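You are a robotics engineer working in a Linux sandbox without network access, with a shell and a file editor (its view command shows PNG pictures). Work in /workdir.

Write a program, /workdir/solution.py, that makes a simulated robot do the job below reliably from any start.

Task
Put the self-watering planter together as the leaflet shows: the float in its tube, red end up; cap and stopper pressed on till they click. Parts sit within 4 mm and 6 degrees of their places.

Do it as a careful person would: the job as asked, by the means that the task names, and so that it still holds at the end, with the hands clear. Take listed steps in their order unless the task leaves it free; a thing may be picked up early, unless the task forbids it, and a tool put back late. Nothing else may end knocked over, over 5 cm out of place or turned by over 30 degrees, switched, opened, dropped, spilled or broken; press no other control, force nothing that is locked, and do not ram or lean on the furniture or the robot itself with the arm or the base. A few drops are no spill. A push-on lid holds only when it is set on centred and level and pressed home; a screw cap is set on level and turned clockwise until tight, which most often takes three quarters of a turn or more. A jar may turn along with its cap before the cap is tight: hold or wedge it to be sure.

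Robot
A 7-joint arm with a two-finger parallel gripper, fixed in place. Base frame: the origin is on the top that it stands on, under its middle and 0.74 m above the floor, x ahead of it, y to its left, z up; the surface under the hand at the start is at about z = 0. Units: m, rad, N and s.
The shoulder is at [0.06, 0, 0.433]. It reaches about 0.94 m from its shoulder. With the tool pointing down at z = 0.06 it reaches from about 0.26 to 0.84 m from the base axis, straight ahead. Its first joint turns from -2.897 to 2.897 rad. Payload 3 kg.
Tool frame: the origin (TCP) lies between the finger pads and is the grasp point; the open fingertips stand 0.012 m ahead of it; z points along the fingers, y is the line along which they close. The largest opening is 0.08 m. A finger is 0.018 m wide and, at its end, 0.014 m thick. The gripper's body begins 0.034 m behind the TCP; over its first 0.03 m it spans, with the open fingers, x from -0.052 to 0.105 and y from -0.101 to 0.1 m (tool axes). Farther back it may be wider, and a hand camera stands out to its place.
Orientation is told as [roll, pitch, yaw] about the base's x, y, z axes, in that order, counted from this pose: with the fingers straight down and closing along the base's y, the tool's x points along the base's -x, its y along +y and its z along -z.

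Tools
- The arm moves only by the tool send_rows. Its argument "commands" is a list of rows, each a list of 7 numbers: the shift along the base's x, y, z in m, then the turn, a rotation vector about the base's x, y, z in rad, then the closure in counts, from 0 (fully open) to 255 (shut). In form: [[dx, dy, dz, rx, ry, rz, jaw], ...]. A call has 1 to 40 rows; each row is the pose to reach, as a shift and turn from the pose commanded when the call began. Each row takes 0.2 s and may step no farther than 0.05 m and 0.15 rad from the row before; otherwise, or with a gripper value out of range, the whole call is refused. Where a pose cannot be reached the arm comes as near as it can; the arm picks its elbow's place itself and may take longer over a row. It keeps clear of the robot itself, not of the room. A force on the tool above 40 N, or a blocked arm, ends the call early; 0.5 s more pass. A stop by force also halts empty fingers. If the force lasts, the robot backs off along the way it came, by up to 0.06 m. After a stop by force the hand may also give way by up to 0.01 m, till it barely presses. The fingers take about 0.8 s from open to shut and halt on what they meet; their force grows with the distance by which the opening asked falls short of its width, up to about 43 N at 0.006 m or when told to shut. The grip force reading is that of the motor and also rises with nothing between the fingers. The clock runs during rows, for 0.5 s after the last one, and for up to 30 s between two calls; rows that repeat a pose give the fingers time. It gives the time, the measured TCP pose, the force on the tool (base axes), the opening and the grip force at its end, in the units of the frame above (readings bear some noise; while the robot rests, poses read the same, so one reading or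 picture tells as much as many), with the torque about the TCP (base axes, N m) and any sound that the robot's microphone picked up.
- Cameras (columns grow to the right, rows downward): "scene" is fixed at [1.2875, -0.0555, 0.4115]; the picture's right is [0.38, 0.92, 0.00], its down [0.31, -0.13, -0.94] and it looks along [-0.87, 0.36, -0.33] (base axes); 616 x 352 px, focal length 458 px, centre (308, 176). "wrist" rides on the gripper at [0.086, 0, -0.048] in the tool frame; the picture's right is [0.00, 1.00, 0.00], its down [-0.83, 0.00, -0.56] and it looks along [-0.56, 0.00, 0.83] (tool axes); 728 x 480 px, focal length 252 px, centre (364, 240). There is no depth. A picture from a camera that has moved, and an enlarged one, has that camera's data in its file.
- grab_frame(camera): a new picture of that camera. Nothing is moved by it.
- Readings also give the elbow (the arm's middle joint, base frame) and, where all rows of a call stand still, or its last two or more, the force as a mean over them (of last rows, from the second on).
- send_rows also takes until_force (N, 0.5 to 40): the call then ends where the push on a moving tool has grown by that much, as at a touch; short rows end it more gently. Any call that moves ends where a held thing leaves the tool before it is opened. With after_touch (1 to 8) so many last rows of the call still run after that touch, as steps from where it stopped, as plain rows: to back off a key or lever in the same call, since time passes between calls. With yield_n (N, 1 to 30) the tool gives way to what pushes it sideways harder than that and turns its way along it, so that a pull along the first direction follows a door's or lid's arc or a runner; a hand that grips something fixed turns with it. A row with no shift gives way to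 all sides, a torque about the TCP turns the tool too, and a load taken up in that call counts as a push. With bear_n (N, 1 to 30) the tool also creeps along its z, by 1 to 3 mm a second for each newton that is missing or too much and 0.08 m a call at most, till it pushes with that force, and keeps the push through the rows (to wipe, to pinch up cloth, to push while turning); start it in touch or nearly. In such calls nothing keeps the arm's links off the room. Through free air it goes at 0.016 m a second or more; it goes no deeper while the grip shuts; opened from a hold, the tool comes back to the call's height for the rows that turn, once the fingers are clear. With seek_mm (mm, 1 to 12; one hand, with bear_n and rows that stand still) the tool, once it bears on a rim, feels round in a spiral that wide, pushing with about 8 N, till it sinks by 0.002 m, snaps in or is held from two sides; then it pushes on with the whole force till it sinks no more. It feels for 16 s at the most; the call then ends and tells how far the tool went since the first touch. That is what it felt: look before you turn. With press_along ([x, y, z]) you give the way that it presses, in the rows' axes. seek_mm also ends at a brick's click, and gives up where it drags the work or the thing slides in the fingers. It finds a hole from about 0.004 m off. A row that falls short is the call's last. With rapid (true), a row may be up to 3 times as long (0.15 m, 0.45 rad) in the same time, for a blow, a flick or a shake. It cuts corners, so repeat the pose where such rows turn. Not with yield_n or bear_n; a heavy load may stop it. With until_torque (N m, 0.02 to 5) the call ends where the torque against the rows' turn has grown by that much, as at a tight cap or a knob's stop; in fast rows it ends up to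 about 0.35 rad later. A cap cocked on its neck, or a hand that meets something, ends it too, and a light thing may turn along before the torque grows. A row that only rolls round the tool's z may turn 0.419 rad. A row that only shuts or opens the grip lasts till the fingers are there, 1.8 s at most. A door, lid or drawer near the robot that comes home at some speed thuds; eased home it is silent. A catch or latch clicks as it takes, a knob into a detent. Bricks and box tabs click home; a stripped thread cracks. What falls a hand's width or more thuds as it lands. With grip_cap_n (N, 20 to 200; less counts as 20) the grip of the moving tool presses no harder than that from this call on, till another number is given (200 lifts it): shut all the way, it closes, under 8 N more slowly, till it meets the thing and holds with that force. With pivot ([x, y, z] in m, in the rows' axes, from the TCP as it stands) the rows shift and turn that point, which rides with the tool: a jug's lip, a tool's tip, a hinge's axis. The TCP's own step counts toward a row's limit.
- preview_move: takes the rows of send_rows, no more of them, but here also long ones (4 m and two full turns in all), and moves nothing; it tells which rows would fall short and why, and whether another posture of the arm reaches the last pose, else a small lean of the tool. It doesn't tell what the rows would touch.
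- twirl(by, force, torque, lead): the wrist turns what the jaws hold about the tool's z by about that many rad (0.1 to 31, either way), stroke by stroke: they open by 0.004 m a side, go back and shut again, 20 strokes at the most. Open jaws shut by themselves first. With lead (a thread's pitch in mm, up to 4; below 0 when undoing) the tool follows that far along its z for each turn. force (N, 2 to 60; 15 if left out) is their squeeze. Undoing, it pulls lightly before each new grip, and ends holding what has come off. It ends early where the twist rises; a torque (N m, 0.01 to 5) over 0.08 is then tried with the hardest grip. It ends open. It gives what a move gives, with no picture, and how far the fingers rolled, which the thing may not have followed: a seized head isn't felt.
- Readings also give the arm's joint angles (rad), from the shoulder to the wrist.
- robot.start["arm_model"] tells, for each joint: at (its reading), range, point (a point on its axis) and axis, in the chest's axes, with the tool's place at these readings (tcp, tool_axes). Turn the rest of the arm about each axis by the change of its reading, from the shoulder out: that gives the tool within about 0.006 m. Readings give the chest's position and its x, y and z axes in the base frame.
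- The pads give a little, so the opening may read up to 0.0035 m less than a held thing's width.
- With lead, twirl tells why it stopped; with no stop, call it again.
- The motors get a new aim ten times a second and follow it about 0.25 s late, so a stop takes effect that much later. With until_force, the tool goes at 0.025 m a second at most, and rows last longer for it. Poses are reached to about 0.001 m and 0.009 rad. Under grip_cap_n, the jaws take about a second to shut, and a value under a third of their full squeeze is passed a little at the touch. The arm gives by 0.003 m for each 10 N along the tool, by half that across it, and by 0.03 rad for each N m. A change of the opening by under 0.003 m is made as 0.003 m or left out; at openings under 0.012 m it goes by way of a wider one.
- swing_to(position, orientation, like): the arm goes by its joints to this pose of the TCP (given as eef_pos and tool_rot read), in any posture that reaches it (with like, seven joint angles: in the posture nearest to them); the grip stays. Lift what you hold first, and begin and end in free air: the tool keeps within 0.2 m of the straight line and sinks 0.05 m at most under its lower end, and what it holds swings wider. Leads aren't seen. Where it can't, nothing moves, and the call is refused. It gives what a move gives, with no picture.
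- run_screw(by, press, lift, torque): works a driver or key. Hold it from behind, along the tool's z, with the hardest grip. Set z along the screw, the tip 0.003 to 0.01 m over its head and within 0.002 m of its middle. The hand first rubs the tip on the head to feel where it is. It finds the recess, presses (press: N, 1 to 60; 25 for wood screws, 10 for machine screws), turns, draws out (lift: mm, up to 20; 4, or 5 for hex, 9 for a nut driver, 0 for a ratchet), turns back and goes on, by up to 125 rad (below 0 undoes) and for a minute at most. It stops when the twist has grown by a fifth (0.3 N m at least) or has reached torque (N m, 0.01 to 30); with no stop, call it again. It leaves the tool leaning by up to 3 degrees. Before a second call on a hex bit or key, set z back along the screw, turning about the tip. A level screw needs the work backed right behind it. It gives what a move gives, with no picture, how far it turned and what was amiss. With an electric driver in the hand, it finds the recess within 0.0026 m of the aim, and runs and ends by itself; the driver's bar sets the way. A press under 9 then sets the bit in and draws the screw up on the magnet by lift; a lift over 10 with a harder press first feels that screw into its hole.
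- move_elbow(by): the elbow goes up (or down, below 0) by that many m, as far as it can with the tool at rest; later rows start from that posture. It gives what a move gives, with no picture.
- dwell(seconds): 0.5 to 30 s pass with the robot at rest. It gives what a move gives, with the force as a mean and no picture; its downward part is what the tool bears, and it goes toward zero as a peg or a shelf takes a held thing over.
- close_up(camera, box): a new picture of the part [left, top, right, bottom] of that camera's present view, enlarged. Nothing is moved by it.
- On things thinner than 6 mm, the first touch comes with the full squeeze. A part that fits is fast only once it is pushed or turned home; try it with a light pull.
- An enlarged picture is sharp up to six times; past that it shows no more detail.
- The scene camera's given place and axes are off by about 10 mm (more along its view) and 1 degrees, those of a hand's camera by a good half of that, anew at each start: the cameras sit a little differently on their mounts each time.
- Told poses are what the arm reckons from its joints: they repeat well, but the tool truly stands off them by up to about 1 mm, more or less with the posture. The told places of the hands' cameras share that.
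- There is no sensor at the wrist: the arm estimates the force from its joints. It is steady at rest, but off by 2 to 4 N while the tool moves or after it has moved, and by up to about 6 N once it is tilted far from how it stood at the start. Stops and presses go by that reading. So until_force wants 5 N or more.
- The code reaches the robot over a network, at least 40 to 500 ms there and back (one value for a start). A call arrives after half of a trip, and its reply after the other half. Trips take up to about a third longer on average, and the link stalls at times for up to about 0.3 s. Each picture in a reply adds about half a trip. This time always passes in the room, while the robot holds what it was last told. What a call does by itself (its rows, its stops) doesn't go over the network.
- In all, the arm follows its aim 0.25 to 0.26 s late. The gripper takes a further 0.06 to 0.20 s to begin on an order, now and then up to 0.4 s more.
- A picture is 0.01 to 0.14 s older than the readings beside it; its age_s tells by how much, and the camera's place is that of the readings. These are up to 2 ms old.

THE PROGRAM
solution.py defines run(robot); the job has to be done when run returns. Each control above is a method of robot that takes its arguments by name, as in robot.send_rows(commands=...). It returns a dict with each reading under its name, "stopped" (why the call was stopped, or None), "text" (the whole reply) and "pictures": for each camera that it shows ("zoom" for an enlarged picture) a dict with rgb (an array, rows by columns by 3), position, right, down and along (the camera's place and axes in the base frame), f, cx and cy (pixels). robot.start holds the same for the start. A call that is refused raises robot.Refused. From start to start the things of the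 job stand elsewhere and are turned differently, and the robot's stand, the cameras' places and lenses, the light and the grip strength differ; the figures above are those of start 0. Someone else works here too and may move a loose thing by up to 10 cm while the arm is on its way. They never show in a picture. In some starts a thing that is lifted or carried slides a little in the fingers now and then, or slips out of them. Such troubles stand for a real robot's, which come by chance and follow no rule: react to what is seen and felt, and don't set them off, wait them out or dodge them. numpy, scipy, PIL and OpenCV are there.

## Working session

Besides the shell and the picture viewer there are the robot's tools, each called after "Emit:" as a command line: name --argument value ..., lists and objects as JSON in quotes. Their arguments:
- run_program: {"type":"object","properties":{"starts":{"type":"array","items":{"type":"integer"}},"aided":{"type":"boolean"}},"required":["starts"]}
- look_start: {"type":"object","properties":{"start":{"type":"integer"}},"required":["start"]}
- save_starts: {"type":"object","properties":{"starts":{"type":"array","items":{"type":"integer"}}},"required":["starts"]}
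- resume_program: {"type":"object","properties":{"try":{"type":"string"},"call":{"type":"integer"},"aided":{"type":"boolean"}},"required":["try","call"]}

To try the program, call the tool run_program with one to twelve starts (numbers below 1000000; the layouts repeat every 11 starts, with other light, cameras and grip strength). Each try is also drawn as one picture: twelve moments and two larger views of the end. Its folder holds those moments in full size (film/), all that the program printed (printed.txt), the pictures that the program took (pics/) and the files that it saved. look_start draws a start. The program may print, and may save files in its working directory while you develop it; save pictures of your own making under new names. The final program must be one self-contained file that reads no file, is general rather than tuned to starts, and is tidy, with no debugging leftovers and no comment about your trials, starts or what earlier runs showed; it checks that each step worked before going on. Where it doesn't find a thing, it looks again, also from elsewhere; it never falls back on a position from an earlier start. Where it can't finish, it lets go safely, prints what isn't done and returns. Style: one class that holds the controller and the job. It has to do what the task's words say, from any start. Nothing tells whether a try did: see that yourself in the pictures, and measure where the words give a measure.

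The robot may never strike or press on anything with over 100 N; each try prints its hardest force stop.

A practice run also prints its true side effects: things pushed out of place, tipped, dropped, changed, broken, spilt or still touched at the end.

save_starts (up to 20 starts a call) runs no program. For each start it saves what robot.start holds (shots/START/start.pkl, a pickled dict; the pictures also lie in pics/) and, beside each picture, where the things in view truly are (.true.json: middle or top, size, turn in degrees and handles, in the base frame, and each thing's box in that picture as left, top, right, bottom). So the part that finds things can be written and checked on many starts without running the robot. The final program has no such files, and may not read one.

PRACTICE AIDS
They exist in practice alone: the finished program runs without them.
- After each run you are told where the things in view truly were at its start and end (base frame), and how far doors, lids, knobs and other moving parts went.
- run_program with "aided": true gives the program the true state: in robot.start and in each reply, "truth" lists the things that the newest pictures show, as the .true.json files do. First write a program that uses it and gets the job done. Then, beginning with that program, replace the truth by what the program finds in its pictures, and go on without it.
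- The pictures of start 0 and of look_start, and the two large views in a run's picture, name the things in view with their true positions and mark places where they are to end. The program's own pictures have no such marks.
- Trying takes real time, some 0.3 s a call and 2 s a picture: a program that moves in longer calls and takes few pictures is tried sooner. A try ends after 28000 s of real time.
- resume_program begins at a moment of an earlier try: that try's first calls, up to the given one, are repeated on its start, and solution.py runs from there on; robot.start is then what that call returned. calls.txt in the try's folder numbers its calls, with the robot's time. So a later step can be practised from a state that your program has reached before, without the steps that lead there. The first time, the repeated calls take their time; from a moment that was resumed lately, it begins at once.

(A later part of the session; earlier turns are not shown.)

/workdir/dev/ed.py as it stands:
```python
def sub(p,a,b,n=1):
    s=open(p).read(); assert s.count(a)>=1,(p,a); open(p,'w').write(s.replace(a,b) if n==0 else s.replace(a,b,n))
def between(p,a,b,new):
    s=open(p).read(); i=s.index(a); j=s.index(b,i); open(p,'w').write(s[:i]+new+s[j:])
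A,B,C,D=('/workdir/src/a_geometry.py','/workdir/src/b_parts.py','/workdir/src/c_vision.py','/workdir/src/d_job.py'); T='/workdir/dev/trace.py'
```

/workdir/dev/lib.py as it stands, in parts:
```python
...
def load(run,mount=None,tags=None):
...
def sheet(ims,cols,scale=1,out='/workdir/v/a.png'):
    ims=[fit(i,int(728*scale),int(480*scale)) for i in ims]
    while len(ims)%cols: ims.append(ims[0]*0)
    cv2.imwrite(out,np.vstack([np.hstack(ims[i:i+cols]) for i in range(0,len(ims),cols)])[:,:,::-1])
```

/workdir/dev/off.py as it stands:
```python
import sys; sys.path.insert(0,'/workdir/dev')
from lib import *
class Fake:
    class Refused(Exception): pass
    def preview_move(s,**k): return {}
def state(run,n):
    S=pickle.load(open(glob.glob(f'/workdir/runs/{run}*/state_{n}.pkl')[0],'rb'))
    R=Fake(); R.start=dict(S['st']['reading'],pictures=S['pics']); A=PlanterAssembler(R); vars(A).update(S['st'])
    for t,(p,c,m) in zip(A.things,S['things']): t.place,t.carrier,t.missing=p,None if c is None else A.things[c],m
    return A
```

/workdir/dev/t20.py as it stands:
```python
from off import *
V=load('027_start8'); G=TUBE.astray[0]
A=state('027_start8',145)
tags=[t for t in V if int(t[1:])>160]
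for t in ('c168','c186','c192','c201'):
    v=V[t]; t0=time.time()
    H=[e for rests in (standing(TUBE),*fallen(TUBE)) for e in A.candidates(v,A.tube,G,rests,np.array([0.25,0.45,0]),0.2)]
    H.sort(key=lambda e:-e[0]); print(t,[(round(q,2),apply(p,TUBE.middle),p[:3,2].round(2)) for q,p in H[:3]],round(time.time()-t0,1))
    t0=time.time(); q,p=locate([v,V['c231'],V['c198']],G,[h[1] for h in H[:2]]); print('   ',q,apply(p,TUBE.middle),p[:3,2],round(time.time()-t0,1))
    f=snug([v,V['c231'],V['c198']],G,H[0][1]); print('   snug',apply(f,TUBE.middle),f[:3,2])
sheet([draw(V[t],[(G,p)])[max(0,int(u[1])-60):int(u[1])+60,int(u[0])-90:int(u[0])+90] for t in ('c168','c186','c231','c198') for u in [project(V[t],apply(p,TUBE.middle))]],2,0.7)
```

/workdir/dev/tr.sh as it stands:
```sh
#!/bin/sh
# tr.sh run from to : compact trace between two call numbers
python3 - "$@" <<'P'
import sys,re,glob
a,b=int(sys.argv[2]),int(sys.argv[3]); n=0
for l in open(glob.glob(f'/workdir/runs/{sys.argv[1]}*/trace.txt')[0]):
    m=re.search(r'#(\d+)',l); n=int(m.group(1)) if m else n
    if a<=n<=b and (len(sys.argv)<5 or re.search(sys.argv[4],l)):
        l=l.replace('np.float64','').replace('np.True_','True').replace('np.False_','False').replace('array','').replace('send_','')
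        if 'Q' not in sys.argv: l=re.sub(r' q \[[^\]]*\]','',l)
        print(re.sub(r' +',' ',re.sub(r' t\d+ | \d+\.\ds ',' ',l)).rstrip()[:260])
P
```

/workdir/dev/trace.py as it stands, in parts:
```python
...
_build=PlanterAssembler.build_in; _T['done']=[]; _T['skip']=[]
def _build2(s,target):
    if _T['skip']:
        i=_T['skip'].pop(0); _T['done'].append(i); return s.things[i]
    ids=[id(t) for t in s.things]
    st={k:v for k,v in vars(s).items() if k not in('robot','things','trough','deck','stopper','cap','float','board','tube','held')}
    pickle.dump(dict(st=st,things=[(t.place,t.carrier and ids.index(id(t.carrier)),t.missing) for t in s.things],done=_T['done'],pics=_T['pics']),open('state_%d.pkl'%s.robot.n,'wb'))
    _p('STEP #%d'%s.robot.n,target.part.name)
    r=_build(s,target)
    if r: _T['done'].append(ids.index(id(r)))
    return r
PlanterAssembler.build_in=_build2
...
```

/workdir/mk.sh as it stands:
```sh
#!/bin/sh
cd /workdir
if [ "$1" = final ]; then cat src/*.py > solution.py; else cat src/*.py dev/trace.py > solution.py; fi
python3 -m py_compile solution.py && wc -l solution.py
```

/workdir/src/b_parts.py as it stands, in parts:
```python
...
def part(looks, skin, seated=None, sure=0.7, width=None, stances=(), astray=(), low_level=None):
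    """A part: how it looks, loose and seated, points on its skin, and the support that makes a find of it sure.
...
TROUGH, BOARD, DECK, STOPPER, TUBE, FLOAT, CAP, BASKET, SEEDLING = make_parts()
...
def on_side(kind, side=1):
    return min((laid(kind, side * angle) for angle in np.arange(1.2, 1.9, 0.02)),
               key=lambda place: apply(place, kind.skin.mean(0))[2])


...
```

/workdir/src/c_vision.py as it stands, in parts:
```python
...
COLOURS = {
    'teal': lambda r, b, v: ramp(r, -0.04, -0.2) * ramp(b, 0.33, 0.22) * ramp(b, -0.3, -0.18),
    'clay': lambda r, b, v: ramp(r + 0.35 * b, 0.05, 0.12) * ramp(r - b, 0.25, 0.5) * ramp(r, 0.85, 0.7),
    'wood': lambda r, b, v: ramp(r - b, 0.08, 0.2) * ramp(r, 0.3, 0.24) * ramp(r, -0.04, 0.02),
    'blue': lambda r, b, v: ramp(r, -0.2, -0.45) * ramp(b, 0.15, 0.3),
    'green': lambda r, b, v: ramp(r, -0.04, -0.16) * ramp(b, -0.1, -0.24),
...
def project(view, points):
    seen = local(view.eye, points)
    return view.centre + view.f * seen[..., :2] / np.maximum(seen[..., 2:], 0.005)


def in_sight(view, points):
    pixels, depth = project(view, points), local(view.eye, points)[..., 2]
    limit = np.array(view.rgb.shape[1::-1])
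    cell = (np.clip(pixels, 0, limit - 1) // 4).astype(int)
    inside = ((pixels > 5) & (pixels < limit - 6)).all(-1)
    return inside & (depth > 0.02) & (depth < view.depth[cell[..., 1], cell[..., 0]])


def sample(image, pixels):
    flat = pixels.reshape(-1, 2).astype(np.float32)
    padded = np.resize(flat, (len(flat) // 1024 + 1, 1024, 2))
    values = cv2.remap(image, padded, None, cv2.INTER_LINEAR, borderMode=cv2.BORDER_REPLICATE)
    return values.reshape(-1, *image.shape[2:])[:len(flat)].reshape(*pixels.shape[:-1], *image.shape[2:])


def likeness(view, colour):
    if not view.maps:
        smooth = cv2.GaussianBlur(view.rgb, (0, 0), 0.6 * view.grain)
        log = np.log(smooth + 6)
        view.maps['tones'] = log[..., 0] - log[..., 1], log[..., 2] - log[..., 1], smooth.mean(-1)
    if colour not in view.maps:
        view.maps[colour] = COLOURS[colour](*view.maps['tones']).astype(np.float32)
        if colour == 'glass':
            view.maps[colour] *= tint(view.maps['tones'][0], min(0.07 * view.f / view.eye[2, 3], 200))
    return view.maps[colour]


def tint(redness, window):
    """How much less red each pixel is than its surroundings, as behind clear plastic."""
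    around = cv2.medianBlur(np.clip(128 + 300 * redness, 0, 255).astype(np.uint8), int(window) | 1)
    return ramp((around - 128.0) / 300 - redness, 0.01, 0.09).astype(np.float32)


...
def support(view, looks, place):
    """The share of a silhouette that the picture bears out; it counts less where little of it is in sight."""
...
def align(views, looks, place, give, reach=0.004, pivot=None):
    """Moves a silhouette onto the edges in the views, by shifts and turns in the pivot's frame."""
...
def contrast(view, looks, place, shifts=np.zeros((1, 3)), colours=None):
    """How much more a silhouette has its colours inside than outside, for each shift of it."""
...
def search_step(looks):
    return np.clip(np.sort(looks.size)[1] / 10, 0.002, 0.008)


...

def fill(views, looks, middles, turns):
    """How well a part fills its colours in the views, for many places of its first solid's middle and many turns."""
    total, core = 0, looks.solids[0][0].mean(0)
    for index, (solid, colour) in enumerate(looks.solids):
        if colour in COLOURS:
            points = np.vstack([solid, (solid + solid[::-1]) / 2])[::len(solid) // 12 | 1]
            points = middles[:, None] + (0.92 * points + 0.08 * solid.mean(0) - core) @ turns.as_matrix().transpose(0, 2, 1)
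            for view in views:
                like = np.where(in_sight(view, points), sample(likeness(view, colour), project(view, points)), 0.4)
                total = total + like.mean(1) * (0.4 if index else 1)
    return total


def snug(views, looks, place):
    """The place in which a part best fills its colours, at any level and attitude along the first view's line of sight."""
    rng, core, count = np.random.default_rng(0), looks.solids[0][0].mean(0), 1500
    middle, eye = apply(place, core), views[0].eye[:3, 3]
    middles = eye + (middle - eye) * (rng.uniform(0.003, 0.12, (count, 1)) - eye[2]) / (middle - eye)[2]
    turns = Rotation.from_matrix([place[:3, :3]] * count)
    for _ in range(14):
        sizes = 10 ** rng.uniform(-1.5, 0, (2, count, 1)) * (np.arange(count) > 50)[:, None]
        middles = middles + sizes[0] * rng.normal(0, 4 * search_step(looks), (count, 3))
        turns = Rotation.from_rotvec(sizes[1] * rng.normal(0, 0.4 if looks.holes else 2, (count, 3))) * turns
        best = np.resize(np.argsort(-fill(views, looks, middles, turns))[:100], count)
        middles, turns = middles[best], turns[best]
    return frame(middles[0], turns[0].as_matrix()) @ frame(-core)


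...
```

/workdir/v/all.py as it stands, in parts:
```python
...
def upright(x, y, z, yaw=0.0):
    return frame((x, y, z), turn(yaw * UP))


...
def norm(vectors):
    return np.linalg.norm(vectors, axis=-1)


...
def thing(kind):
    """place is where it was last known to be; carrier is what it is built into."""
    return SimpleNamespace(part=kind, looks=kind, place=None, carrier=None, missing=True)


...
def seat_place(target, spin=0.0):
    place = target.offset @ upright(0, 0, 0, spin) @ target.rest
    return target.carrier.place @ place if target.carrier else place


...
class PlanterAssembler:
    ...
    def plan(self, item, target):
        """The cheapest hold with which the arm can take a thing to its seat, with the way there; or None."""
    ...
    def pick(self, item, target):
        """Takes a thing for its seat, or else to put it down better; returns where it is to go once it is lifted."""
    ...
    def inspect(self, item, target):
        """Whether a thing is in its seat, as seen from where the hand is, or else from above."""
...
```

View /workdir/v/a.png

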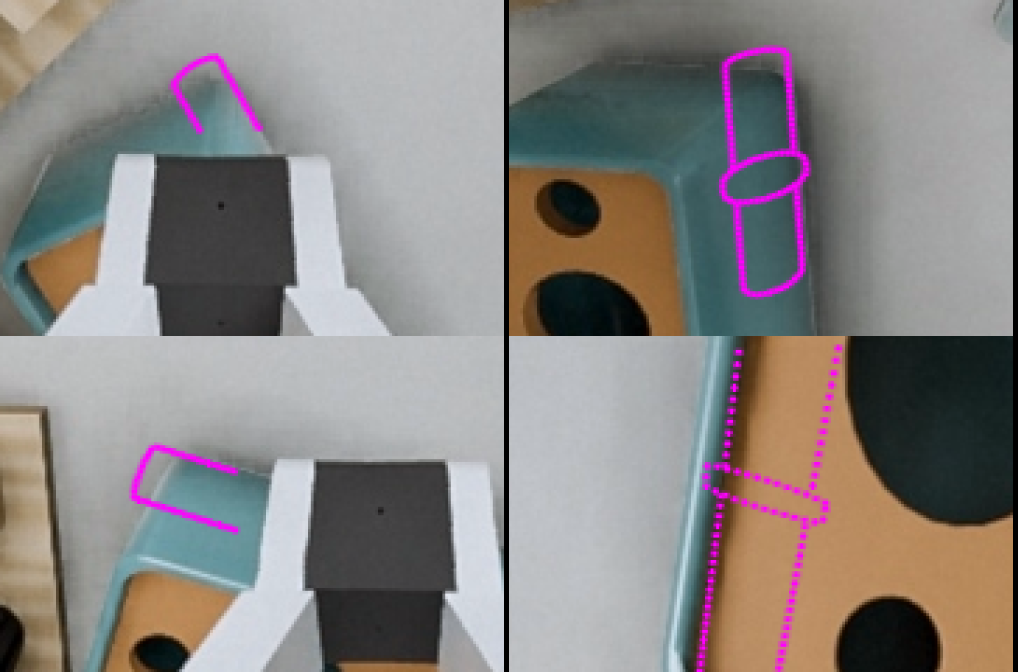

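```bash
cd /workdir; cat > dev/t21.py <<'EOF'
from off import *
V=load('027_start8'); G=TUBE.astray[0]
ims=[]
for t in ('c168','c186'):
    v=V[t]; ims+=[np.clip(v.rgb,0,255).astype('u1'),np.dstack([likeness(v,'glass')*255]*3).astype('u1')]
    for yaw in np.arange(-3.2,3.2,0.13):
        p=upright(0.282,0.386,0,yaw)@on_side(TUBE); c=contrast(v,G,p,colours={'glass'})[0]
        if c>0.1: q=align([v],G,p,(0.01,0.01,0,0,0,0.2)); print(t,round(yaw,2),round(c,2),round(contrast(v,G,q)[0],2),round(support(v,G,q),2))
sheet(ims,2,0.8)
EOF
cd dev; python3 t21.py
```

```text
c168 -3.2 0.21 0.21 0.44
c168 -3.07 0.14 0.2 0.36
c168 -0.21 0.11 0.24 0.53
c168 -0.08 0.23 0.25 0.54
c168 0.05 0.21 0.23 0.57
c168 0.18 0.1 0.15 0.35
c168 2.91 0.12 0.22 0.41
c168 3.04 0.22 0.23 0.49
c168 3.17 0.18 0.22 0.41
c186 -3.2 0.18 0.2 0.38
c186 -3.07 0.16 0.17 0.47
c186 -0.21 0.1 0.19 0.44
c186 -0.08 0.21 0.21 0.48
c186 0.05 0.18 0.19 0.55
c186 3.04 0.18 0.19 0.36
c186 3.17 0.16 0.17 0.43
```

View /workdir/v/a.png

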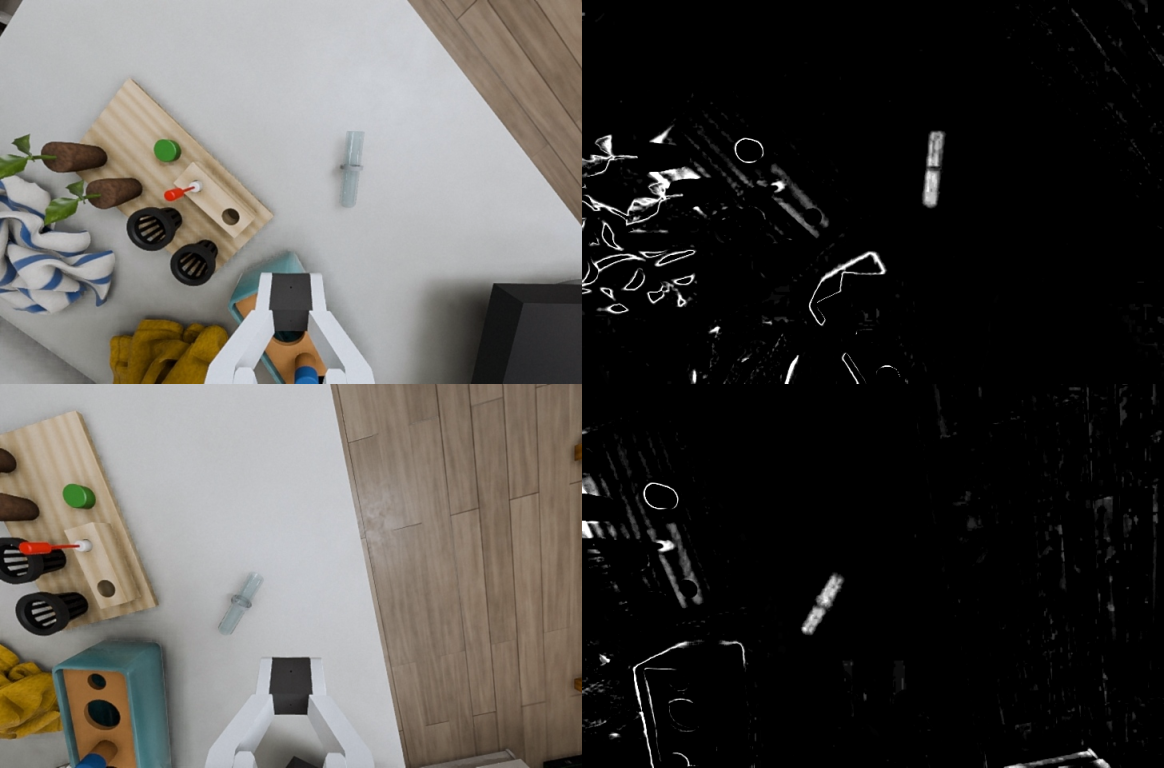

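```bash
cd /workdir; cat > /tmp/e.py <<'EOF'
exec(open('dev/ed.py').read())
sub(C,'''            view.maps[colour] *= tint(view.maps['tones'][0], min(0.07 * view.f / view.eye[2, 3], 200))
''','''            like = view.maps[colour] * tint(view.maps['tones'][0], min(0.07 * view.f / view.eye[2, 3], 200))
            view.maps[colour] = cv2.morphologyEx(like, cv2.MORPH_OPEN, cv2.getStructuringElement(cv2.MORPH_ELLIPSE, (7, 7)))
''')
sub(C,"0.01, 0.09).astype","0.01, 0.055).astype")
EOF
python3 /tmp/e.py; cd dev; python3 t21.py | awk '$3>0.3'; python3 t20.py
```

```text
c168 -3.2 0.35 0.37 0.7
c168 -0.08 0.37 0.4 0.82
c168 0.05 0.34 0.41 0.72
c168 3.04 0.37 0.37 0.71
c186 -0.08 0.33 0.32 0.67
c168 [(np.float64(0.72), array([0.283, 0.385, 0.015]), array([ 1.  , -0.02,  0.07])), (np.float64(0.61), array([0.283, 0.385, 0.015]), array([-1.  ,  0.03,  0.07])), (np.float64(0.46), array([0.27 , 0.386, 0.015]), array([ 1.  , -0.02,  0.07]))] 0.8
    0.705532771322245 [0.284 0.385 0.015] [ 0.997 -0.024  0.071] 0.3
   snug [ 0.293  0.385 -0.   ] [ 0.955 -0.071 -0.288]
c186 [(np.float64(0.72), array([0.284, 0.385, 0.015]), array([ 1.  , -0.02,  0.07])), (np.float64(0.59), array([0.288, 0.384, 0.015]), array([-1.  ,  0.01,  0.07])), (np.float64(0.56), array([0.276, 0.384, 0.015]), array([-1.  ,  0.01,  0.07]))] 0.8
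    0.6798941798941799 [0.284 0.385 0.015] [ 0.997 -0.021  0.071] 0.3
   snug [0.284 0.388 0.007] [ 0.989  0.048 -0.14 ]
c192 [(np.float64(0.81), array([0.284, 0.385, 0.015]), array([ 1.  , -0.03,  0.07])), (np.float64(0.78), array([0.282, 0.385, 0.015]), array([-1.  , -0.03,  0.07])), (np.float64(0.36), array([0.101, 0.577, 0.015]), array([-0.74,  0.67,  0.07]))] 0.7
    0.7148869648869649 [0.284 0.385 0.015] [ 0.997 -0.025  0.071] 0.3
   snug [0.283 0.388 0.008] [ 0.979  0.034 -0.201]
c201 [(np.float64(0.77), array([0.283, 0.385, 0.015]), array([ 1.  , -0.03,  0.07])), (np.float64(0.61), array([0.283, 0.385, 0.015]), array([-0.99,  0.08,  0.07])), (np.float64(0.45), array([0.269, 0.385, 0.015]), array([ 1.  , -0.03,  0.07]))] 0.7
    0.6876914508493456 [0.284 0.385 0.015] [ 0.997 -0.026  0.071] 0.3
   snug [0.281 0.39  0.014] [ 0.985 -0.056 -0.166]
```

View /workdir/v/a.png

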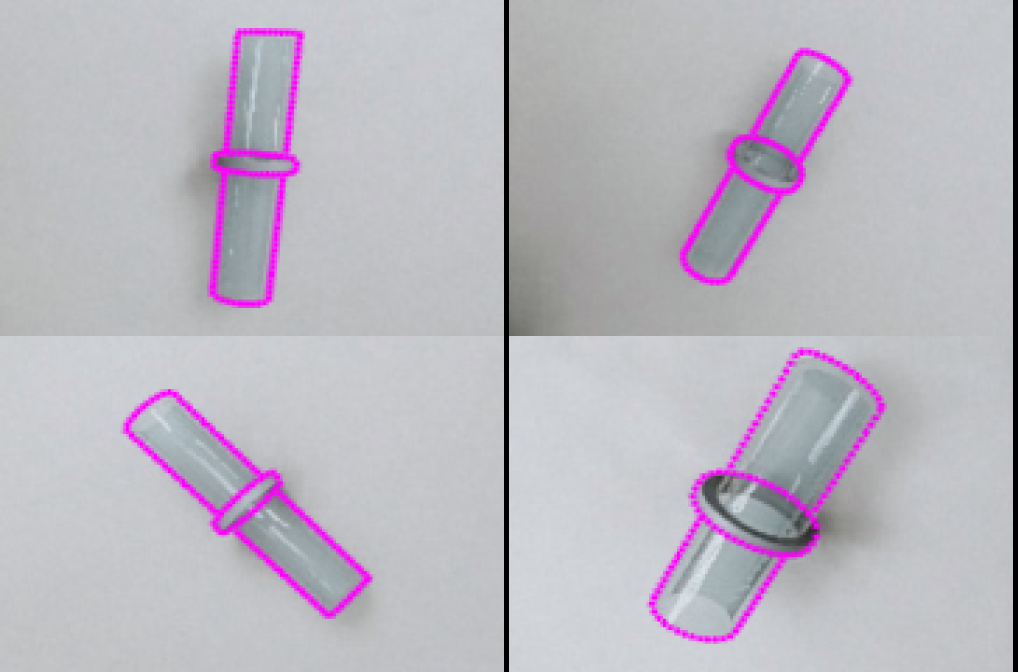

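```bash
cd /workdir; cat > /tmp/e.py <<'EOF'
exec(open('dev/ed.py').read())
between(C,'def fill(views','def snug','''def fill(views, looks, middles, turns):
    """How well a part fills its colours in the views, for many places of its first solid's middle and many turns."""
    total, core = 0, looks.solids[0][0].mean(0)
    for index, (solid, colour) in enumerate(looks.solids):
        if colour in COLOURS:
            skin = solid[::len(solid) // 24 | 1] - solid.mean(0)
            outward = skin / np.maximum(np.ptp(solid, axis=0), 0.01)
            outward *= search_step(looks) / norm(outward)[:, None]
            points = np.vstack([0.5 * skin, skin - 0.7 * outward, skin + 1.5 * outward]) + solid.mean(0) - core
            points = middles[:, None] + points @ turns.as_matrix().transpose(0, 2, 1)
            weights = np.repeat([0.4, 1, -0.7], len(skin)) / len(skin) * (0.4 if index else 1)
            for view in views:
                total += np.where(in_sight(view, points), sample(likeness(view, colour), project(view, points)), 0.4) @ weights
    return total


''')
EOF
python3 /tmp/e.py; cd dev; python3 t20.py | grep -v ^c
```

```text
    0.705532771322245 [0.284 0.385 0.015] [ 0.997 -0.024  0.071] 0.7
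   snug [0.286 0.386 0.011] [ 0.995 -0.002 -0.096]
    0.6798941798941799 [0.284 0.385 0.015] [ 0.997 -0.021  0.071] 0.6
   snug [0.287 0.386 0.011] [ 1.    -0.026 -0.016]
    0.7148869648869649 [0.284 0.385 0.015] [ 0.997 -0.025  0.071] 0.7
   snug [0.286 0.389 0.007] [ 0.987  0.049 -0.155]
    0.6876914508493456 [0.284 0.385 0.015] [ 0.997 -0.026  0.071] 0.7
   snug [0.284 0.384 0.009] [ 0.968 -0.141 -0.206]
```

```bash
cd /workdir; sed -n '1,2p;144,147p' runs/027_start8/calls.txt | cut -c1-150; echo /workdir/runs/027_start8/state_145.pkl > dev/resume.txt; ./mk.sh
```

```text
1 0.8 s send_rows
2 0.8 s grab_frame
144 271.3 s send_rows
145 271.4 s grab_frame
146 277.5 s preview_move
147 278.8 s send_rows
1759 solution.py
```

Emit:
resume_program --try "027_start8" --call 145 --aided true

```text
start 8: the program ran to its end; ended at 591 s after 146 calls; force stops 0; side effects: none; picture: runs/028_start8/film.png
truly, at the start (base frame, m): planter trough middle [0.016, 0.448, 0.035], turned 28.0 degrees; planter deck middle [-0.226, 0.197, 0.012], turned 66.0 degrees; gauge tube middle [0.219, 0.552, 0.061], turned 45.0 degrees; gauge float middle [0.262, 0.594, 0.053], turned 45.0 degrees; net basket middle [0.155, 0.601, 0.032], turned 45.0 degrees; seedling plug middle [0.254, 0.7, 0.056], turned 45.0 degrees; net basket middle [0.206, 0.652, 0.032], turned 45.0 degrees; seedling plug middle [0.299, 0.745, 0.056], turned 45.0 degrees; filler stopper middle [0.353, 0.686, 0.021], turned 45.0 degrees; gauge cap middle [0.307, 0.64, 0.016], turned 45.0 degrees
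truly, at the end (base frame, m): planter trough middle [0.016, 0.449, 0.035], turned 28.0 degrees; planter deck middle [0.016, 0.449, 0.07], turned 28.0 degrees; gauge tube middle [0.111, 0.499, 0.062], turned 38.0 degrees; gauge float middle [0.109, 0.499, 0.058], turned 35.0 degrees; net basket middle [0.065, 0.474, 0.051], turned 28.0 degrees; seedling plug middle [0.066, 0.476, 0.079], turned 28.0 degrees; net basket middle [-0.034, 0.421, 0.051], turned 35.0 degrees; seedling plug middle [-0.033, 0.422, 0.079], turned 27.0 degrees; filler stopper middle [0.016, 0.449, 0.084], turned 36.0 degrees; gauge cap middle [0.111, 0.499, 0.111], turned 38.0 degrees; yellow t-shirt middle [-0.058, 0.66, 0.032], its own corners (two of the hem, then the upper outer ends) [[0.001, 0.608, 0.001], [-0.056, 0.652, 0.001], [-0.024, 0.765, 0.001], [-0.074, 0.567, 0.001]], the middle of its top edge [-0.102, 0.735, 0.005], 20% lying open; planter leaflet middle [-0.358, 0.409, 0.133], turned 52.0 degrees; seedling board middle [0.251, 0.647, 0.018], turned 45.0 degrees
```

```bash
cd /workdir; cat > dev/s.sh <<'EOF'
#!/bin/sh
for r in "$@"; do for d in /workdir/runs/$r*; do n=$(basename $d); echo "== $n"; /workdir/dev/tr.sh $n 0 9999 "^(STEP|DROP|locate|twist|lower|find |find_pl.*False|put|pick.*(aside|False)|between.*False|sight_pl.*False|inspect.*(seedl|False)|plan.*None)|block|limit|left the|REFUS" | sed -E "s/@\[[^]]*\]//; s/tilt0.0\/0//; s/^STEP (#[0-9]+) (.*)/\n\1\2:/; s/^lower #[0-9]+ \((True|False), '[a-z]+', \((\[[^]]*\])\).*/\1\2/; s/^ *(#[0-9]+) .*left the tool.*/\1 LEFT/; s/^(inspect.*), \(\[.*/\1/" | tr -d "'(),"| cut -c1-140 | tr '\n' ' ' | sed -E 's/ +/ /g; s/True//g'; echo; cat $d/printed.txt; done; done
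EOF
dev/s.sh 028
```

```text
== 028_start8
 #145tube: [-0.3 1.5 -1.1] #168float: [-0.5 0.4 31.2] #185cap: [0.4 0.3 0.5] #202basket: [-0.5 0.5 -0.5] #219basket: [-0.1 -0.1 -0.4] #236seedling: [-0.2 0.4 4.6] inspect #254  seedling err[ 0.1 -0.9 0.8] dyaw0.3 twist #262  seedling err[ 0.1 -0.9 0.8] dyaw-37.0 inspect #263  seedling err[ 0.1 -1.3 0.8] dyaw0.9 #263seedling: [ 0.2 -0.6 4.1] inspect #280  seedling err[ 0.4 -1.2 1.1] dyaw0.4 twist #288  seedling err[ 0.4 -1.2 1.1] dyaw-59.3 inspect #289  seedling err[ 0.5 -1.3 0.9] dyaw1.7 
```

View /workdir/runs/028_start8/film.png

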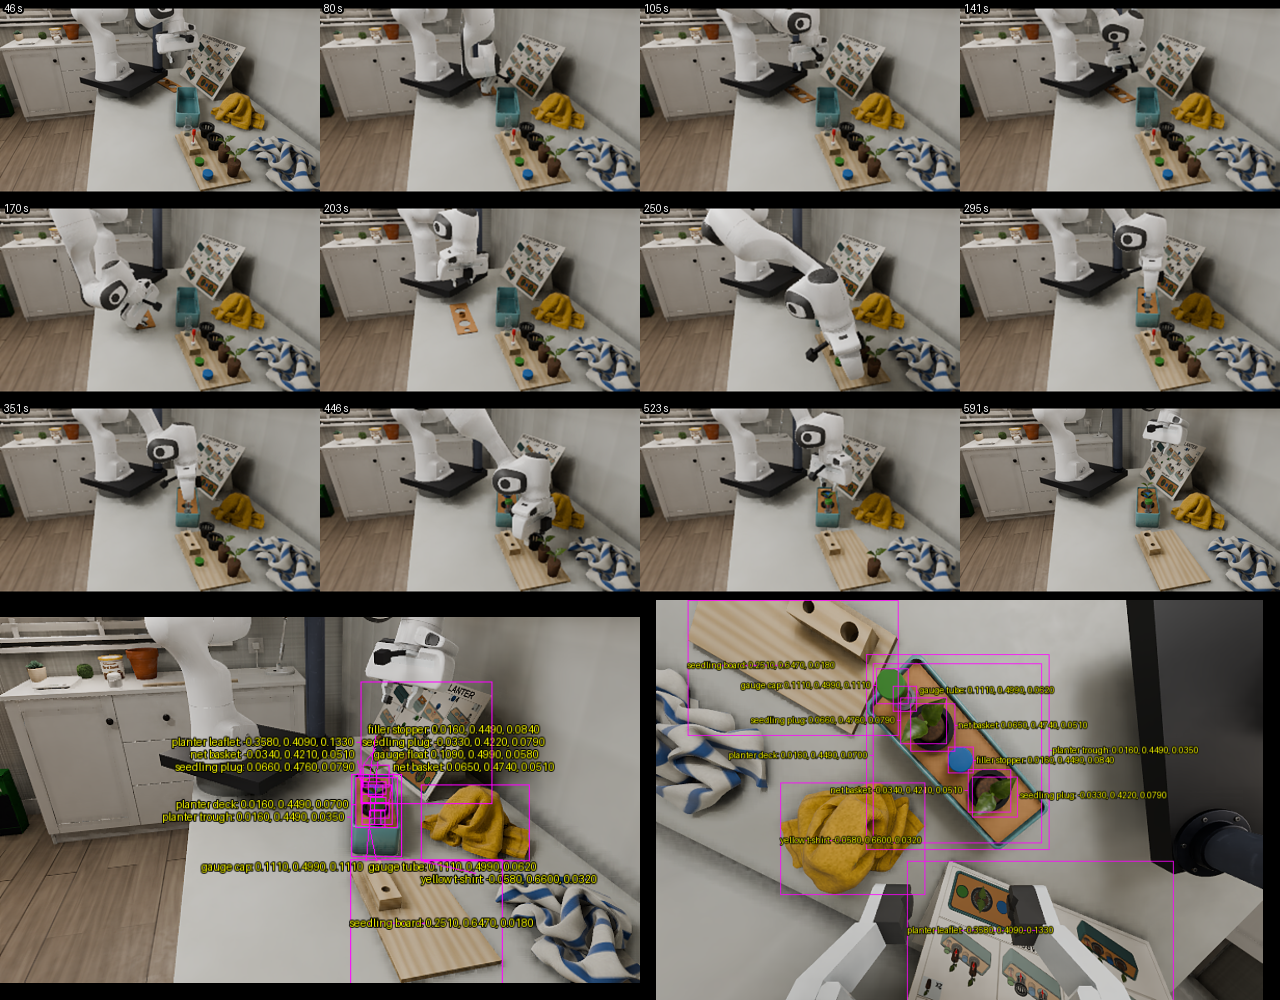

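```bash
cd /workdir; cat > /tmp/e.py <<'EOF'
exec(open('dev/ed.py').read())
sub(T,'''    r=_build(s,target)
    if r: _T['done'].append(ids.index(id(r)))
''','''    r=_build(s,target) if target.carrier.carrier or target.carrier is s.trough else None
    if not r and _T['drop'] and target.part is not DECK:
        print('FAIL',target.part.name); r=thing(target.part); r.place=seat_place(target); _T['done'].append(-1); return r
    if r: _T['done'].append(ids.index(id(r)))
''')
sub(T,"_T['done'].append(i); return s.things[i]","_T['done'].append(i)\n        if i<0: r=thing(target.part); r.place=seat_place(target); return r\n        return s.things[i]")
sub(T,"st={k:v","looks=[t.looks is not t.part for t in s.things]\n    st={k:v")
EOF
python3 /tmp/e.py; echo "dict(deck=[R()],stopper=[R()],tube=[R()],float=[R()],cap=[R()],basket=[R()],seedling=[R()])" > dev/drops.txt; ./mk.sh
```

```text
1764 solution.py
```

Emit:
run_program --starts '[0,6,10]' --aided true

```text
start 0: the program ran to its end; ended at 1352 s after 595 calls; force stops 0; side effects: none; picture: runs/029_start0/film.png
truly, at the start (base frame, m): planter trough middle [0.443, 0.282, 0.035], turned 2.0 degrees; planter deck middle [0.131, 0.299, 0.012], turned 24.0 degrees; gauge tube middle [0.645, 0.235, 0.061], turned 0.0 degrees; gauge float middle [0.705, 0.235, 0.053], turned 0.0 degrees; net basket middle [0.635, 0.315, 0.032], turned 0.0 degrees; seedling plug middle [0.775, 0.315, 0.056], turned 0.0 degrees; net basket middle [0.707, 0.315, 0.032], turned 0.0 degrees; seedling plug middle [0.838, 0.315, 0.056], turned 0.0 degrees; filler stopper middle [0.835, 0.235, 0.021], turned 0.0 degrees; gauge cap middle [0.77, 0.235, 0.016], turned 0.0 degrees; seedling board middle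 [0.735, 0.28, 0.018], turned 0.0 degrees
truly, at the end (base frame, m): planter trough middle [0.444, 0.282, 0.035], turned 2.0 degrees; planter deck middle [0.444, 0.283, 0.07], turned 2.0 degrees; gauge tube middle [0.553, 0.286, 0.062], turned -2.0 degrees; gauge float middle [0.553, 0.288, 0.058], turned 6.0 degrees; net basket middle [0.669, 0.301, 0.033], turned 39.0 degrees; seedling plug middle [0.743, 0.295, 0.029], turned -64.0 degrees; net basket middle [0.5, 0.284, 0.051], turned 36.0 degrees; seedling plug middle [0.501, 0.282, 0.079], turned 1.0 degrees; filler stopper middle [0.444, 0.283, 0.084], turned 69.0 degrees; gauge cap middle [0.553, 0.286, 0.111], turned 1.0 degrees; yellow t-shirt middle [0.526, 0.508, 0.032], its own corners (two of the hem, then the upper outer ends) [[0.53, 0.429, 0.001], [0.522, 0.501, 0.001], [0.624, 0.557, 0.001], [0.449, 0.453, 0.001]], the middle of its top edge [0.548, 0.592, 0.005], 20% lying open; planter leaflet middle [0.144, 0.54, 0.133], turned 5.0 degrees; seedling board middle [0.735, 0.28, 0.018], turned 0.0 degrees
FAIL basket
FAIL seedling

start 6: the program ran to its end; ended at 2478 s after 1143 calls; force stops 0; side effects: none; picture: runs/029_start6/film.png
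truly, at the start (base frame, m): planter trough middle [0.305, 0.3, 0.035], turned -11.0 degrees; planter deck middle [0.012, 0.276, 0.012], turned 16.0 degrees; gauge tube middle [0.544, 0.229, 0.061], turned 0.0 degrees; gauge float middle [0.604, 0.229, 0.053], turned 0.0 degrees; net basket middle [0.534, 0.309, 0.032], turned 0.0 degrees; seedling plug middle [0.674, 0.31, 0.056], turned 0.0 degrees; net basket middle [0.606, 0.309, 0.032], turned 0.0 degrees; seedling plug middle [0.737, 0.31, 0.056], turned 0.0 degrees; filler stopper middle [0.734, 0.23, 0.021], turned 0.0 degrees; gauge cap middle [0.669, 0.23, 0.016], turned 0.0 degrees; seedling board middle [0.634, 0.274, 0.018], turned 0.0 degrees
truly, at the end (base frame, m): planter trough middle [0.305, 0.3, 0.035], turned -11.0 degrees; planter deck middle [0.307, 0.301, 0.07], turned -11.0 degrees; gauge tube middle [0.413, 0.281, 0.071], turned -113.0 degrees; gauge float middle [0.527, 0.08, 0.044], turned -153.0 degrees; net basket middle [0.362, 0.29, 0.051], turned -34.0 degrees; seedling plug middle [0.595, 0.395, 0.02], turned -119.0 degrees; net basket middle [0.252, 0.312, 0.051], turned -25.0 degrees; seedling plug middle [0.875, 0.333, 0.02], turned -96.0 degrees; filler stopper middle [0.756, 0.24, 0.024], turned -62.0 degrees; gauge cap middle [0.724, 0.236, 0.016], turned 1.0 degrees; yellow t-shirt middle [0.426, 0.508, 0.032], its own corners (two of the hem, then the upper outer ends) [[0.431, 0.429, 0.001], [0.422, 0.501, 0.001], [0.524, 0.557, 0.001], [0.349, 0.453, 0.001]], the middle of its top edge [0.448, 0.592, 0.005], 20% lying open; seedling board middle [0.634, 0.275, 0.018], turned 0.0 degrees; planter leaflet middle [0.041, 0.533, 0.133], turned 3.0 degrees
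FAIL stopper
FAIL float
FAIL cap
FAIL seedling
FAIL seedling

start 10: the program ran to its end; ended at 1933 s after 1199 calls; force stops 0; side effects: none; picture: runs/029_start10/film.png
truly, at the start (base frame, m): planter trough middle [0.427, 0.263, 0.035], turned -5.0 degrees; planter deck middle [0.08, 0.261, 0.012], turned 7.0 degrees; gauge tube middle [0.645, 0.235, 0.061], turned 0.0 degrees; gauge float middle [0.705, 0.235, 0.053], turned 0.0 degrees; net basket middle [0.635, 0.315, 0.032], turned 0.0 degrees; seedling plug middle [0.775, 0.315, 0.056], turned 0.0 degrees; net basket middle [0.707, 0.315, 0.032], turned 0.0 degrees; seedling plug middle [0.838, 0.315, 0.056], turned 0.0 degrees; filler stopper middle [0.835, 0.235, 0.021], turned 0.0 degrees; gauge cap middle [0.77, 0.235, 0.016], turned 0.0 degrees
truly, at the end (base frame, m): planter trough middle [0.428, 0.263, 0.035], turned -4.0 degrees; planter deck middle [0.428, 0.263, 0.07], turned 176.0 degrees; gauge tube middle [0.497, 0.092, 0.052], turned 2.0 degrees; gauge float middle [0.705, 0.235, 0.053], turned 0.0 degrees; net basket middle [0.485, 0.259, 0.051], turned 62.0 degrees; seedling plug middle [0.693, 0.306, 0.029], turned -68.0 degrees; net basket middle [0.373, 0.267, 0.051], turned -34.0 degrees; seedling plug middle [0.483, 0.259, 0.079], turned 176.0 degrees; filler stopper middle [0.428, 0.263, 0.084], turned -1.0 degrees; gauge cap middle [0.77, 0.235, 0.016], turned 0.0 degrees; yellow t-shirt middle [0.526, 0.508, 0.032], its own corners (two of the hem, then the upper outer ends) [[0.53, 0.429, 0.001], [0.522, 0.501, 0.001], [0.624, 0.557, 0.001], [0.449, 0.453, 0.001]], the middle of its top edge [0.548, 0.592, 0.005], 20% lying open; seedling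 board middle [0.735, 0.28, 0.018], turned 0.0 degrees
FAIL tube
FAIL float
FAIL cap
FAIL seedling
```

```bash
cd /workdir; sed -i 's/s\/True\/\/g/s\/True\/\/g; s\/ #[0-9]+ ([a-z]+) None\/ NONE\/g; s\/(plan NONE )+\/noplan \/g; s\/ locate [0-9] [0-9]+\/ L\/g/' dev/s.sh; dev/s.sh 029_start0 | sed 's/ #\([0-9]*[a-z]*:\)/\n#\1/g' | cut -c1-1500
```

```text
== 029_start0

#27deck: DROP deck 2 L 0.41 [0.211 0.319 0.048] 16 L 0.88 [0.209 0.317 0.051] 18 find #66  deck err[-0.3 -0.7 0. ] dyaw-0.4 tilt17.9/18 [ 0.3 0.7 -0.9]
#84stopper: DROP stopper 18 L 0.68 [0.553 0.285 0.069] 16 find #108  stopper err[-1.6 -2. -8.4] tilt16.2/138 False[ 0.9 -0.5 8.8] False[ 2.8 -1.1 8.7] [ 0. -0. 2.5] put_aside #186 L 0.87 [0.516 0.096 0.015] 89 find #199  stopper err[-0.4 -0.9 0.3] tilt89.4/94 [ 0.1 0.2 -1.1]
#218tube: DROP tube 1 L 0.51 [0.645 0.235 0.06 ] 3 L 0.3 [0.655 0.278 0.061] 0 L 0.3 [0.656 0.214 0.086] 148 find #272  tube err[ 0.5 -0.4 -0.8] tilt3.3/0 [ 0.5 0.5 -0.7]
#289float: DROP float 1 L 0.85 [0.706 0.233 0.053] 0 find #313  float err[ 0.6 -0.8 0. ] [-0.5 -0.1 31.2]
#330cap: DROP cap 4 L 0.94 [0.772 0.233 0.016] 0 find #354  cap err[ 0.1 -1.3 0. ] sight_planter #366 False deck err[ 1. -1. -0.] dyaw-0.5 sight_planter #372 False deck err[ 1. -1. -0.] dyaw-0.5 [ 0.1 0.4 -0.2]
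#378basket: DROP basket 4 L 0.58 [0.669 0.3 0.034] 74 L 0.15 [0.722 0.315 0.034] 107 L 0.22 [ 0.377 0.358 -0.003] 93 find #432  basket err[ 0.4 -1.1 0.7] tilt74.5/74 noplan pick #432 False basket L 0.78 [0.724 0.315 0.032] 0 find #446  basket err[ 0.4 -1.2 0. ] sight_planter #458 False deck err[ 0.6 -0.6 -0. ] dyaw-0.4 [ 0.4 0.3 -0.1]
#469basket: noplan pick #469 False basket noplan pick #469 False basket
#469seedling: L 0.75 [0.775 0.314 0.056] 0 find #491  seedling err[ 0.5 -1.2 0.2] dyaw0.0 #498 [0.774 0.317 0.084] [ 3.14 0.68 -0.01] gap 0.0546 F [-0.6 0.7 -1.0] 7 row 14: the arm was blocked forearm on something outside L 0.77 [0.775 0.31 0.056] 0 find #513  seedling err[-0. -1.5 0.2] dyaw0.2 #520 [0.78 0.31 0.079] [-3.11 0.68 -0.01] gap 0.0546 F [-0.4 0.3 -1.8] 7 row 15: the arm was blocked forearm on something outside L 0.77 [0.775 0.307 0.055] 0 find #535  seedling err[ 0.8 -0.8 -0.8] dyaw0.4 tilt0.5/0 DROP seedling 2 L 0.6 [0.744 0.293 0.029] 83 find #559  seedling err[ 0.6 -1.9 -0.4] dyaw51.5 tilt83.4/84 noplan pick #559 False seedling [ 0.4 -0.4 5. ] inspect #577  seedling err[ 1.6 -1.2 0. ] dyaw0.3 twist #585  seedling err[ 1.6 -1.2 0. ] dyaw38.3 inspect #586  seedling err[-0. 1. -0.2] dyaw1.9
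#586seedling: 
FAIL basket
FAIL seedling
```

```bash
cd /workdir; dev/s.sh 029_start6 029_start10 | sed 's/ #\([0-9]*[a-z]*:\)/\n#\1/g' | sed -E 's/ L ([0-9.]+) \[[^]]*\] [0-9]+/ L\1/g' | cut -c1-1300
```

```text
== 029_start6

#27deck: DROP deck 2 L0.84 find #51  deck err[-1. -0.7 0.6] dyaw-0.1 tilt18.1/18 [0.7 0.4 0.7]
#68stopper: DROP stopper 4 L0.94 find #92  stopper err[-0. -0.3 0.3] tilt89.4/94 noplan pick #92 False stopper noplan pick #92 False stopper
#92tube: DROP tube 9 L0.62 find #116  tube err[-2. -0.8 3.1] tilt85.9/90 between_fingers #123 False tube err[ 0.5 -0.5 3.1] tilt85.9/90 L0.66 find #135  tube err[-8.1 0.1 3.1] tilt85.9/90 [-0.1 -0.3 2.5]
#152float: DROP float 2 L0.73 find #176  float err[-0.6 -0.6 0. ] False[ 0.3 -0.7 107. ] False[ 3.2 -1.2 105.9] [ 0.3 -0. -1.2] put_aside #254 L0.68 find #267  float err[-1. -0.2 0. ] False[ 1.7 -2.4 106.6] False[ 3.1 -1.5 105.2] #340 LEFT put_aside #340 L0.76 find #353  float err[-0. -0.8 -0.1] tilt90.5/91 #365 LEFT L0.75 find #378  float err[ 0.4 -1.8 -0.1] tilt90.5/91 sight_planter #391 False deck err[-0.5 -1. 0.5] dyaw-0.2 sight_planter #397 False deck err[-0.5 -1. 0.5] dyaw-0.2 False[ 0.7 -1.6 107.5] sight_planter #417 False deck err[-0.5 -1. 0.5] dyaw-0.2 False[ -0.3 0.8 126.1] [0.3 0.1 0.2] put_aside #433 L0.75 find #446  float err[-0.2 -0.4 0. ] False[ 0.8 -1.7 106.9] False[ 3.2 -1.9 105.9] [-0. -0.2 -0.9] put_aside #524 L0.82 find #537  float err[-0.6 -0.1 0. ] False[ 0.8 -1.7 107.5] False[ 3.1 -1.8 58.4] [ 0.9 -0.4 -1.5] put_aside #615 L0.48 find #628  float err[26.1 3.9 35.3] tilt162.8/91 noplan L0.52 find #660  float err[ 37.2 5.2 -39.2] tilt1.2/91 L0.5 find #674  float err[34. 3.8 32.3] tilt174.7/91 noplan pick #690 False float noplan L0.46 find #718  float err[ 38.9 6.9 -35.2] tilt4.4/91 L0.49 find #732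  float err[ 38.1 7.3 -38. ] tilt4.8/91 L0.49 find #750  float err[ 37.6 7.7 -38.4] tilt4.2/91 L0.48 find #768  float err[ 40.2 6.5 -33.4] tilt6.5/91 False[ 0.9 -0.6 
#970cap: L0.98 find #991  cap err[-0.4 -0.6 0. ] DROP cap 2 L0.86 find #1017  cap err[-0.9 -0.2 0. ] noplan pick #1017 False cap noplan pick #1017 False cap
#1017basket: DROP basket 2 L0.87 find #1041  basket err[0. 0.1 0. ] [-0.3 0.7 3. ]
#1058basket: [ 0.1 0.7 -0.8]
#1075seedling: DROP seedling 4 L0.61 find #1099  seedling err[-1.1 -0.6 0.3] dyaw12.2 tilt84.1/84 noplan pick #1099 False seedling L0.74 find #1134  seedling err[-0.9 -1. 1.6] dyaw-4.0 tilt83.7/84 noplan pick #1134 False seedling noplan pick #1134 False seedling
#1134seedling: noplan pick #1134 False seedling noplan pick #1134 False seedling noplan pick #1134 False seedling 
FAIL stopper
FAIL float
FAIL cap
FAIL seedling
FAIL seedling
== 029_start10

#27deck: DROP deck 5 L0.84 find #54  deck err[-1.6 -0.4 -0. ] dyaw-180.0 tilt17.0/17 [0.1 0.7 0.1]
#72stopper: DROP stopper 3 L0.9 find #97  stopper err[-0.6 -0.5 -0. ] [ 0.5 -0.2 -1.1]
#116tube: DROP tube 4 L0.39 L0.32 L0.43 L0.2 find #176  tube err[-3.9 0.6 -3.6] tilt29.4/34 False[ 1.1 -1.7 51.1] False[ 3.2 -2.2 53. ] [ 0.3 0.7 -1.4] put_aside #257 L0.21 L0.73 find #279  tube err[-1. -0.2 0. ] False[ 1. -1.5 54.8] False[ 4.1 -1.2 55.9] [0.5 0.1 3.7] put_aside #357 L0.22 L0.74 find #379  tube err[-1.3 -0.4 0. ] False[ 1.5 -2.2 54.6] False[ 3.7 -1.7 55.4] [0.7 0.3 0.5] put_aside #457 L0.25 L0.67 find #479  tube err[-1.3 -0. 0. ] False[ 0.9 -1.7 54.9] False[ 2.7 -0.6 55.7] [-0. 0.2 -0.2] put_aside #557 L0.21 L0.73 find #579  tube err[-2. -0.1 0. ] False[ 1. -1.7 55. ] False[ 3.6 -1.4 55.8] [0.1 0.1 4. ] put_aside #657 L0.25 L0.78 find #679  tube err[-1.7 0.5 0. ] False[ 0.1 -1.5 54.6] False[ 3. -1.8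 56.3] [0.6 0. 4.4] put_aside #757 L0.21 L0.73 find #779  tube err[-1.4 -0.3 0. ] False[ 0.9 -2.2 55.6] False[ 3.6 -1.7 55.8] [-0.1 0.3 0.6] put_aside #857 L0.2 L0.77 find #879  tube err[-0.9 0.2 0. ] False[ 1.4 -1.3 54. ] False[ 3.6 -1.1 55.6] [0.1 0.3 4.2] put_aside #957 L0.23 L0.73 find #979  tube err[-1.3 0.4 0. ] False[ 1.4 -2.2 54.2] False[ 2.9 -1.7 55.8] [-0.4 0.4 3.8] put_aside #1057
#1060float:
#1060cap:
#1060basket: L0.83 find #1078  basket err[-0.2 -1. 0. ] L0.78 find #1092  basket err[-0.4 -1.2 0. ] DROP basket 1 L0.85 find #1115  basket err[-0.8 -1.1 0. ] [ 0.4 -0.1 0.2]
#1132basket: [ 0.2 0.7 -1. ]
#1149seedling: DROP seedling 2 L0.62 find #1173  seedling err[-1.8 -0.7 -0.2] dyaw-7.3 tilt84.0/84 noplan pick #1173 False seedling [0.2 0.1 4.2] inspect #1192  seedling err[-0.1 -0.8 0. ] dyaw-0.3
#1192seedling: noplan pick #1192 False seedling noplan pick #1192 False seedling 
FAIL tube
FAIL float
FAIL cap
FAIL seedling
```

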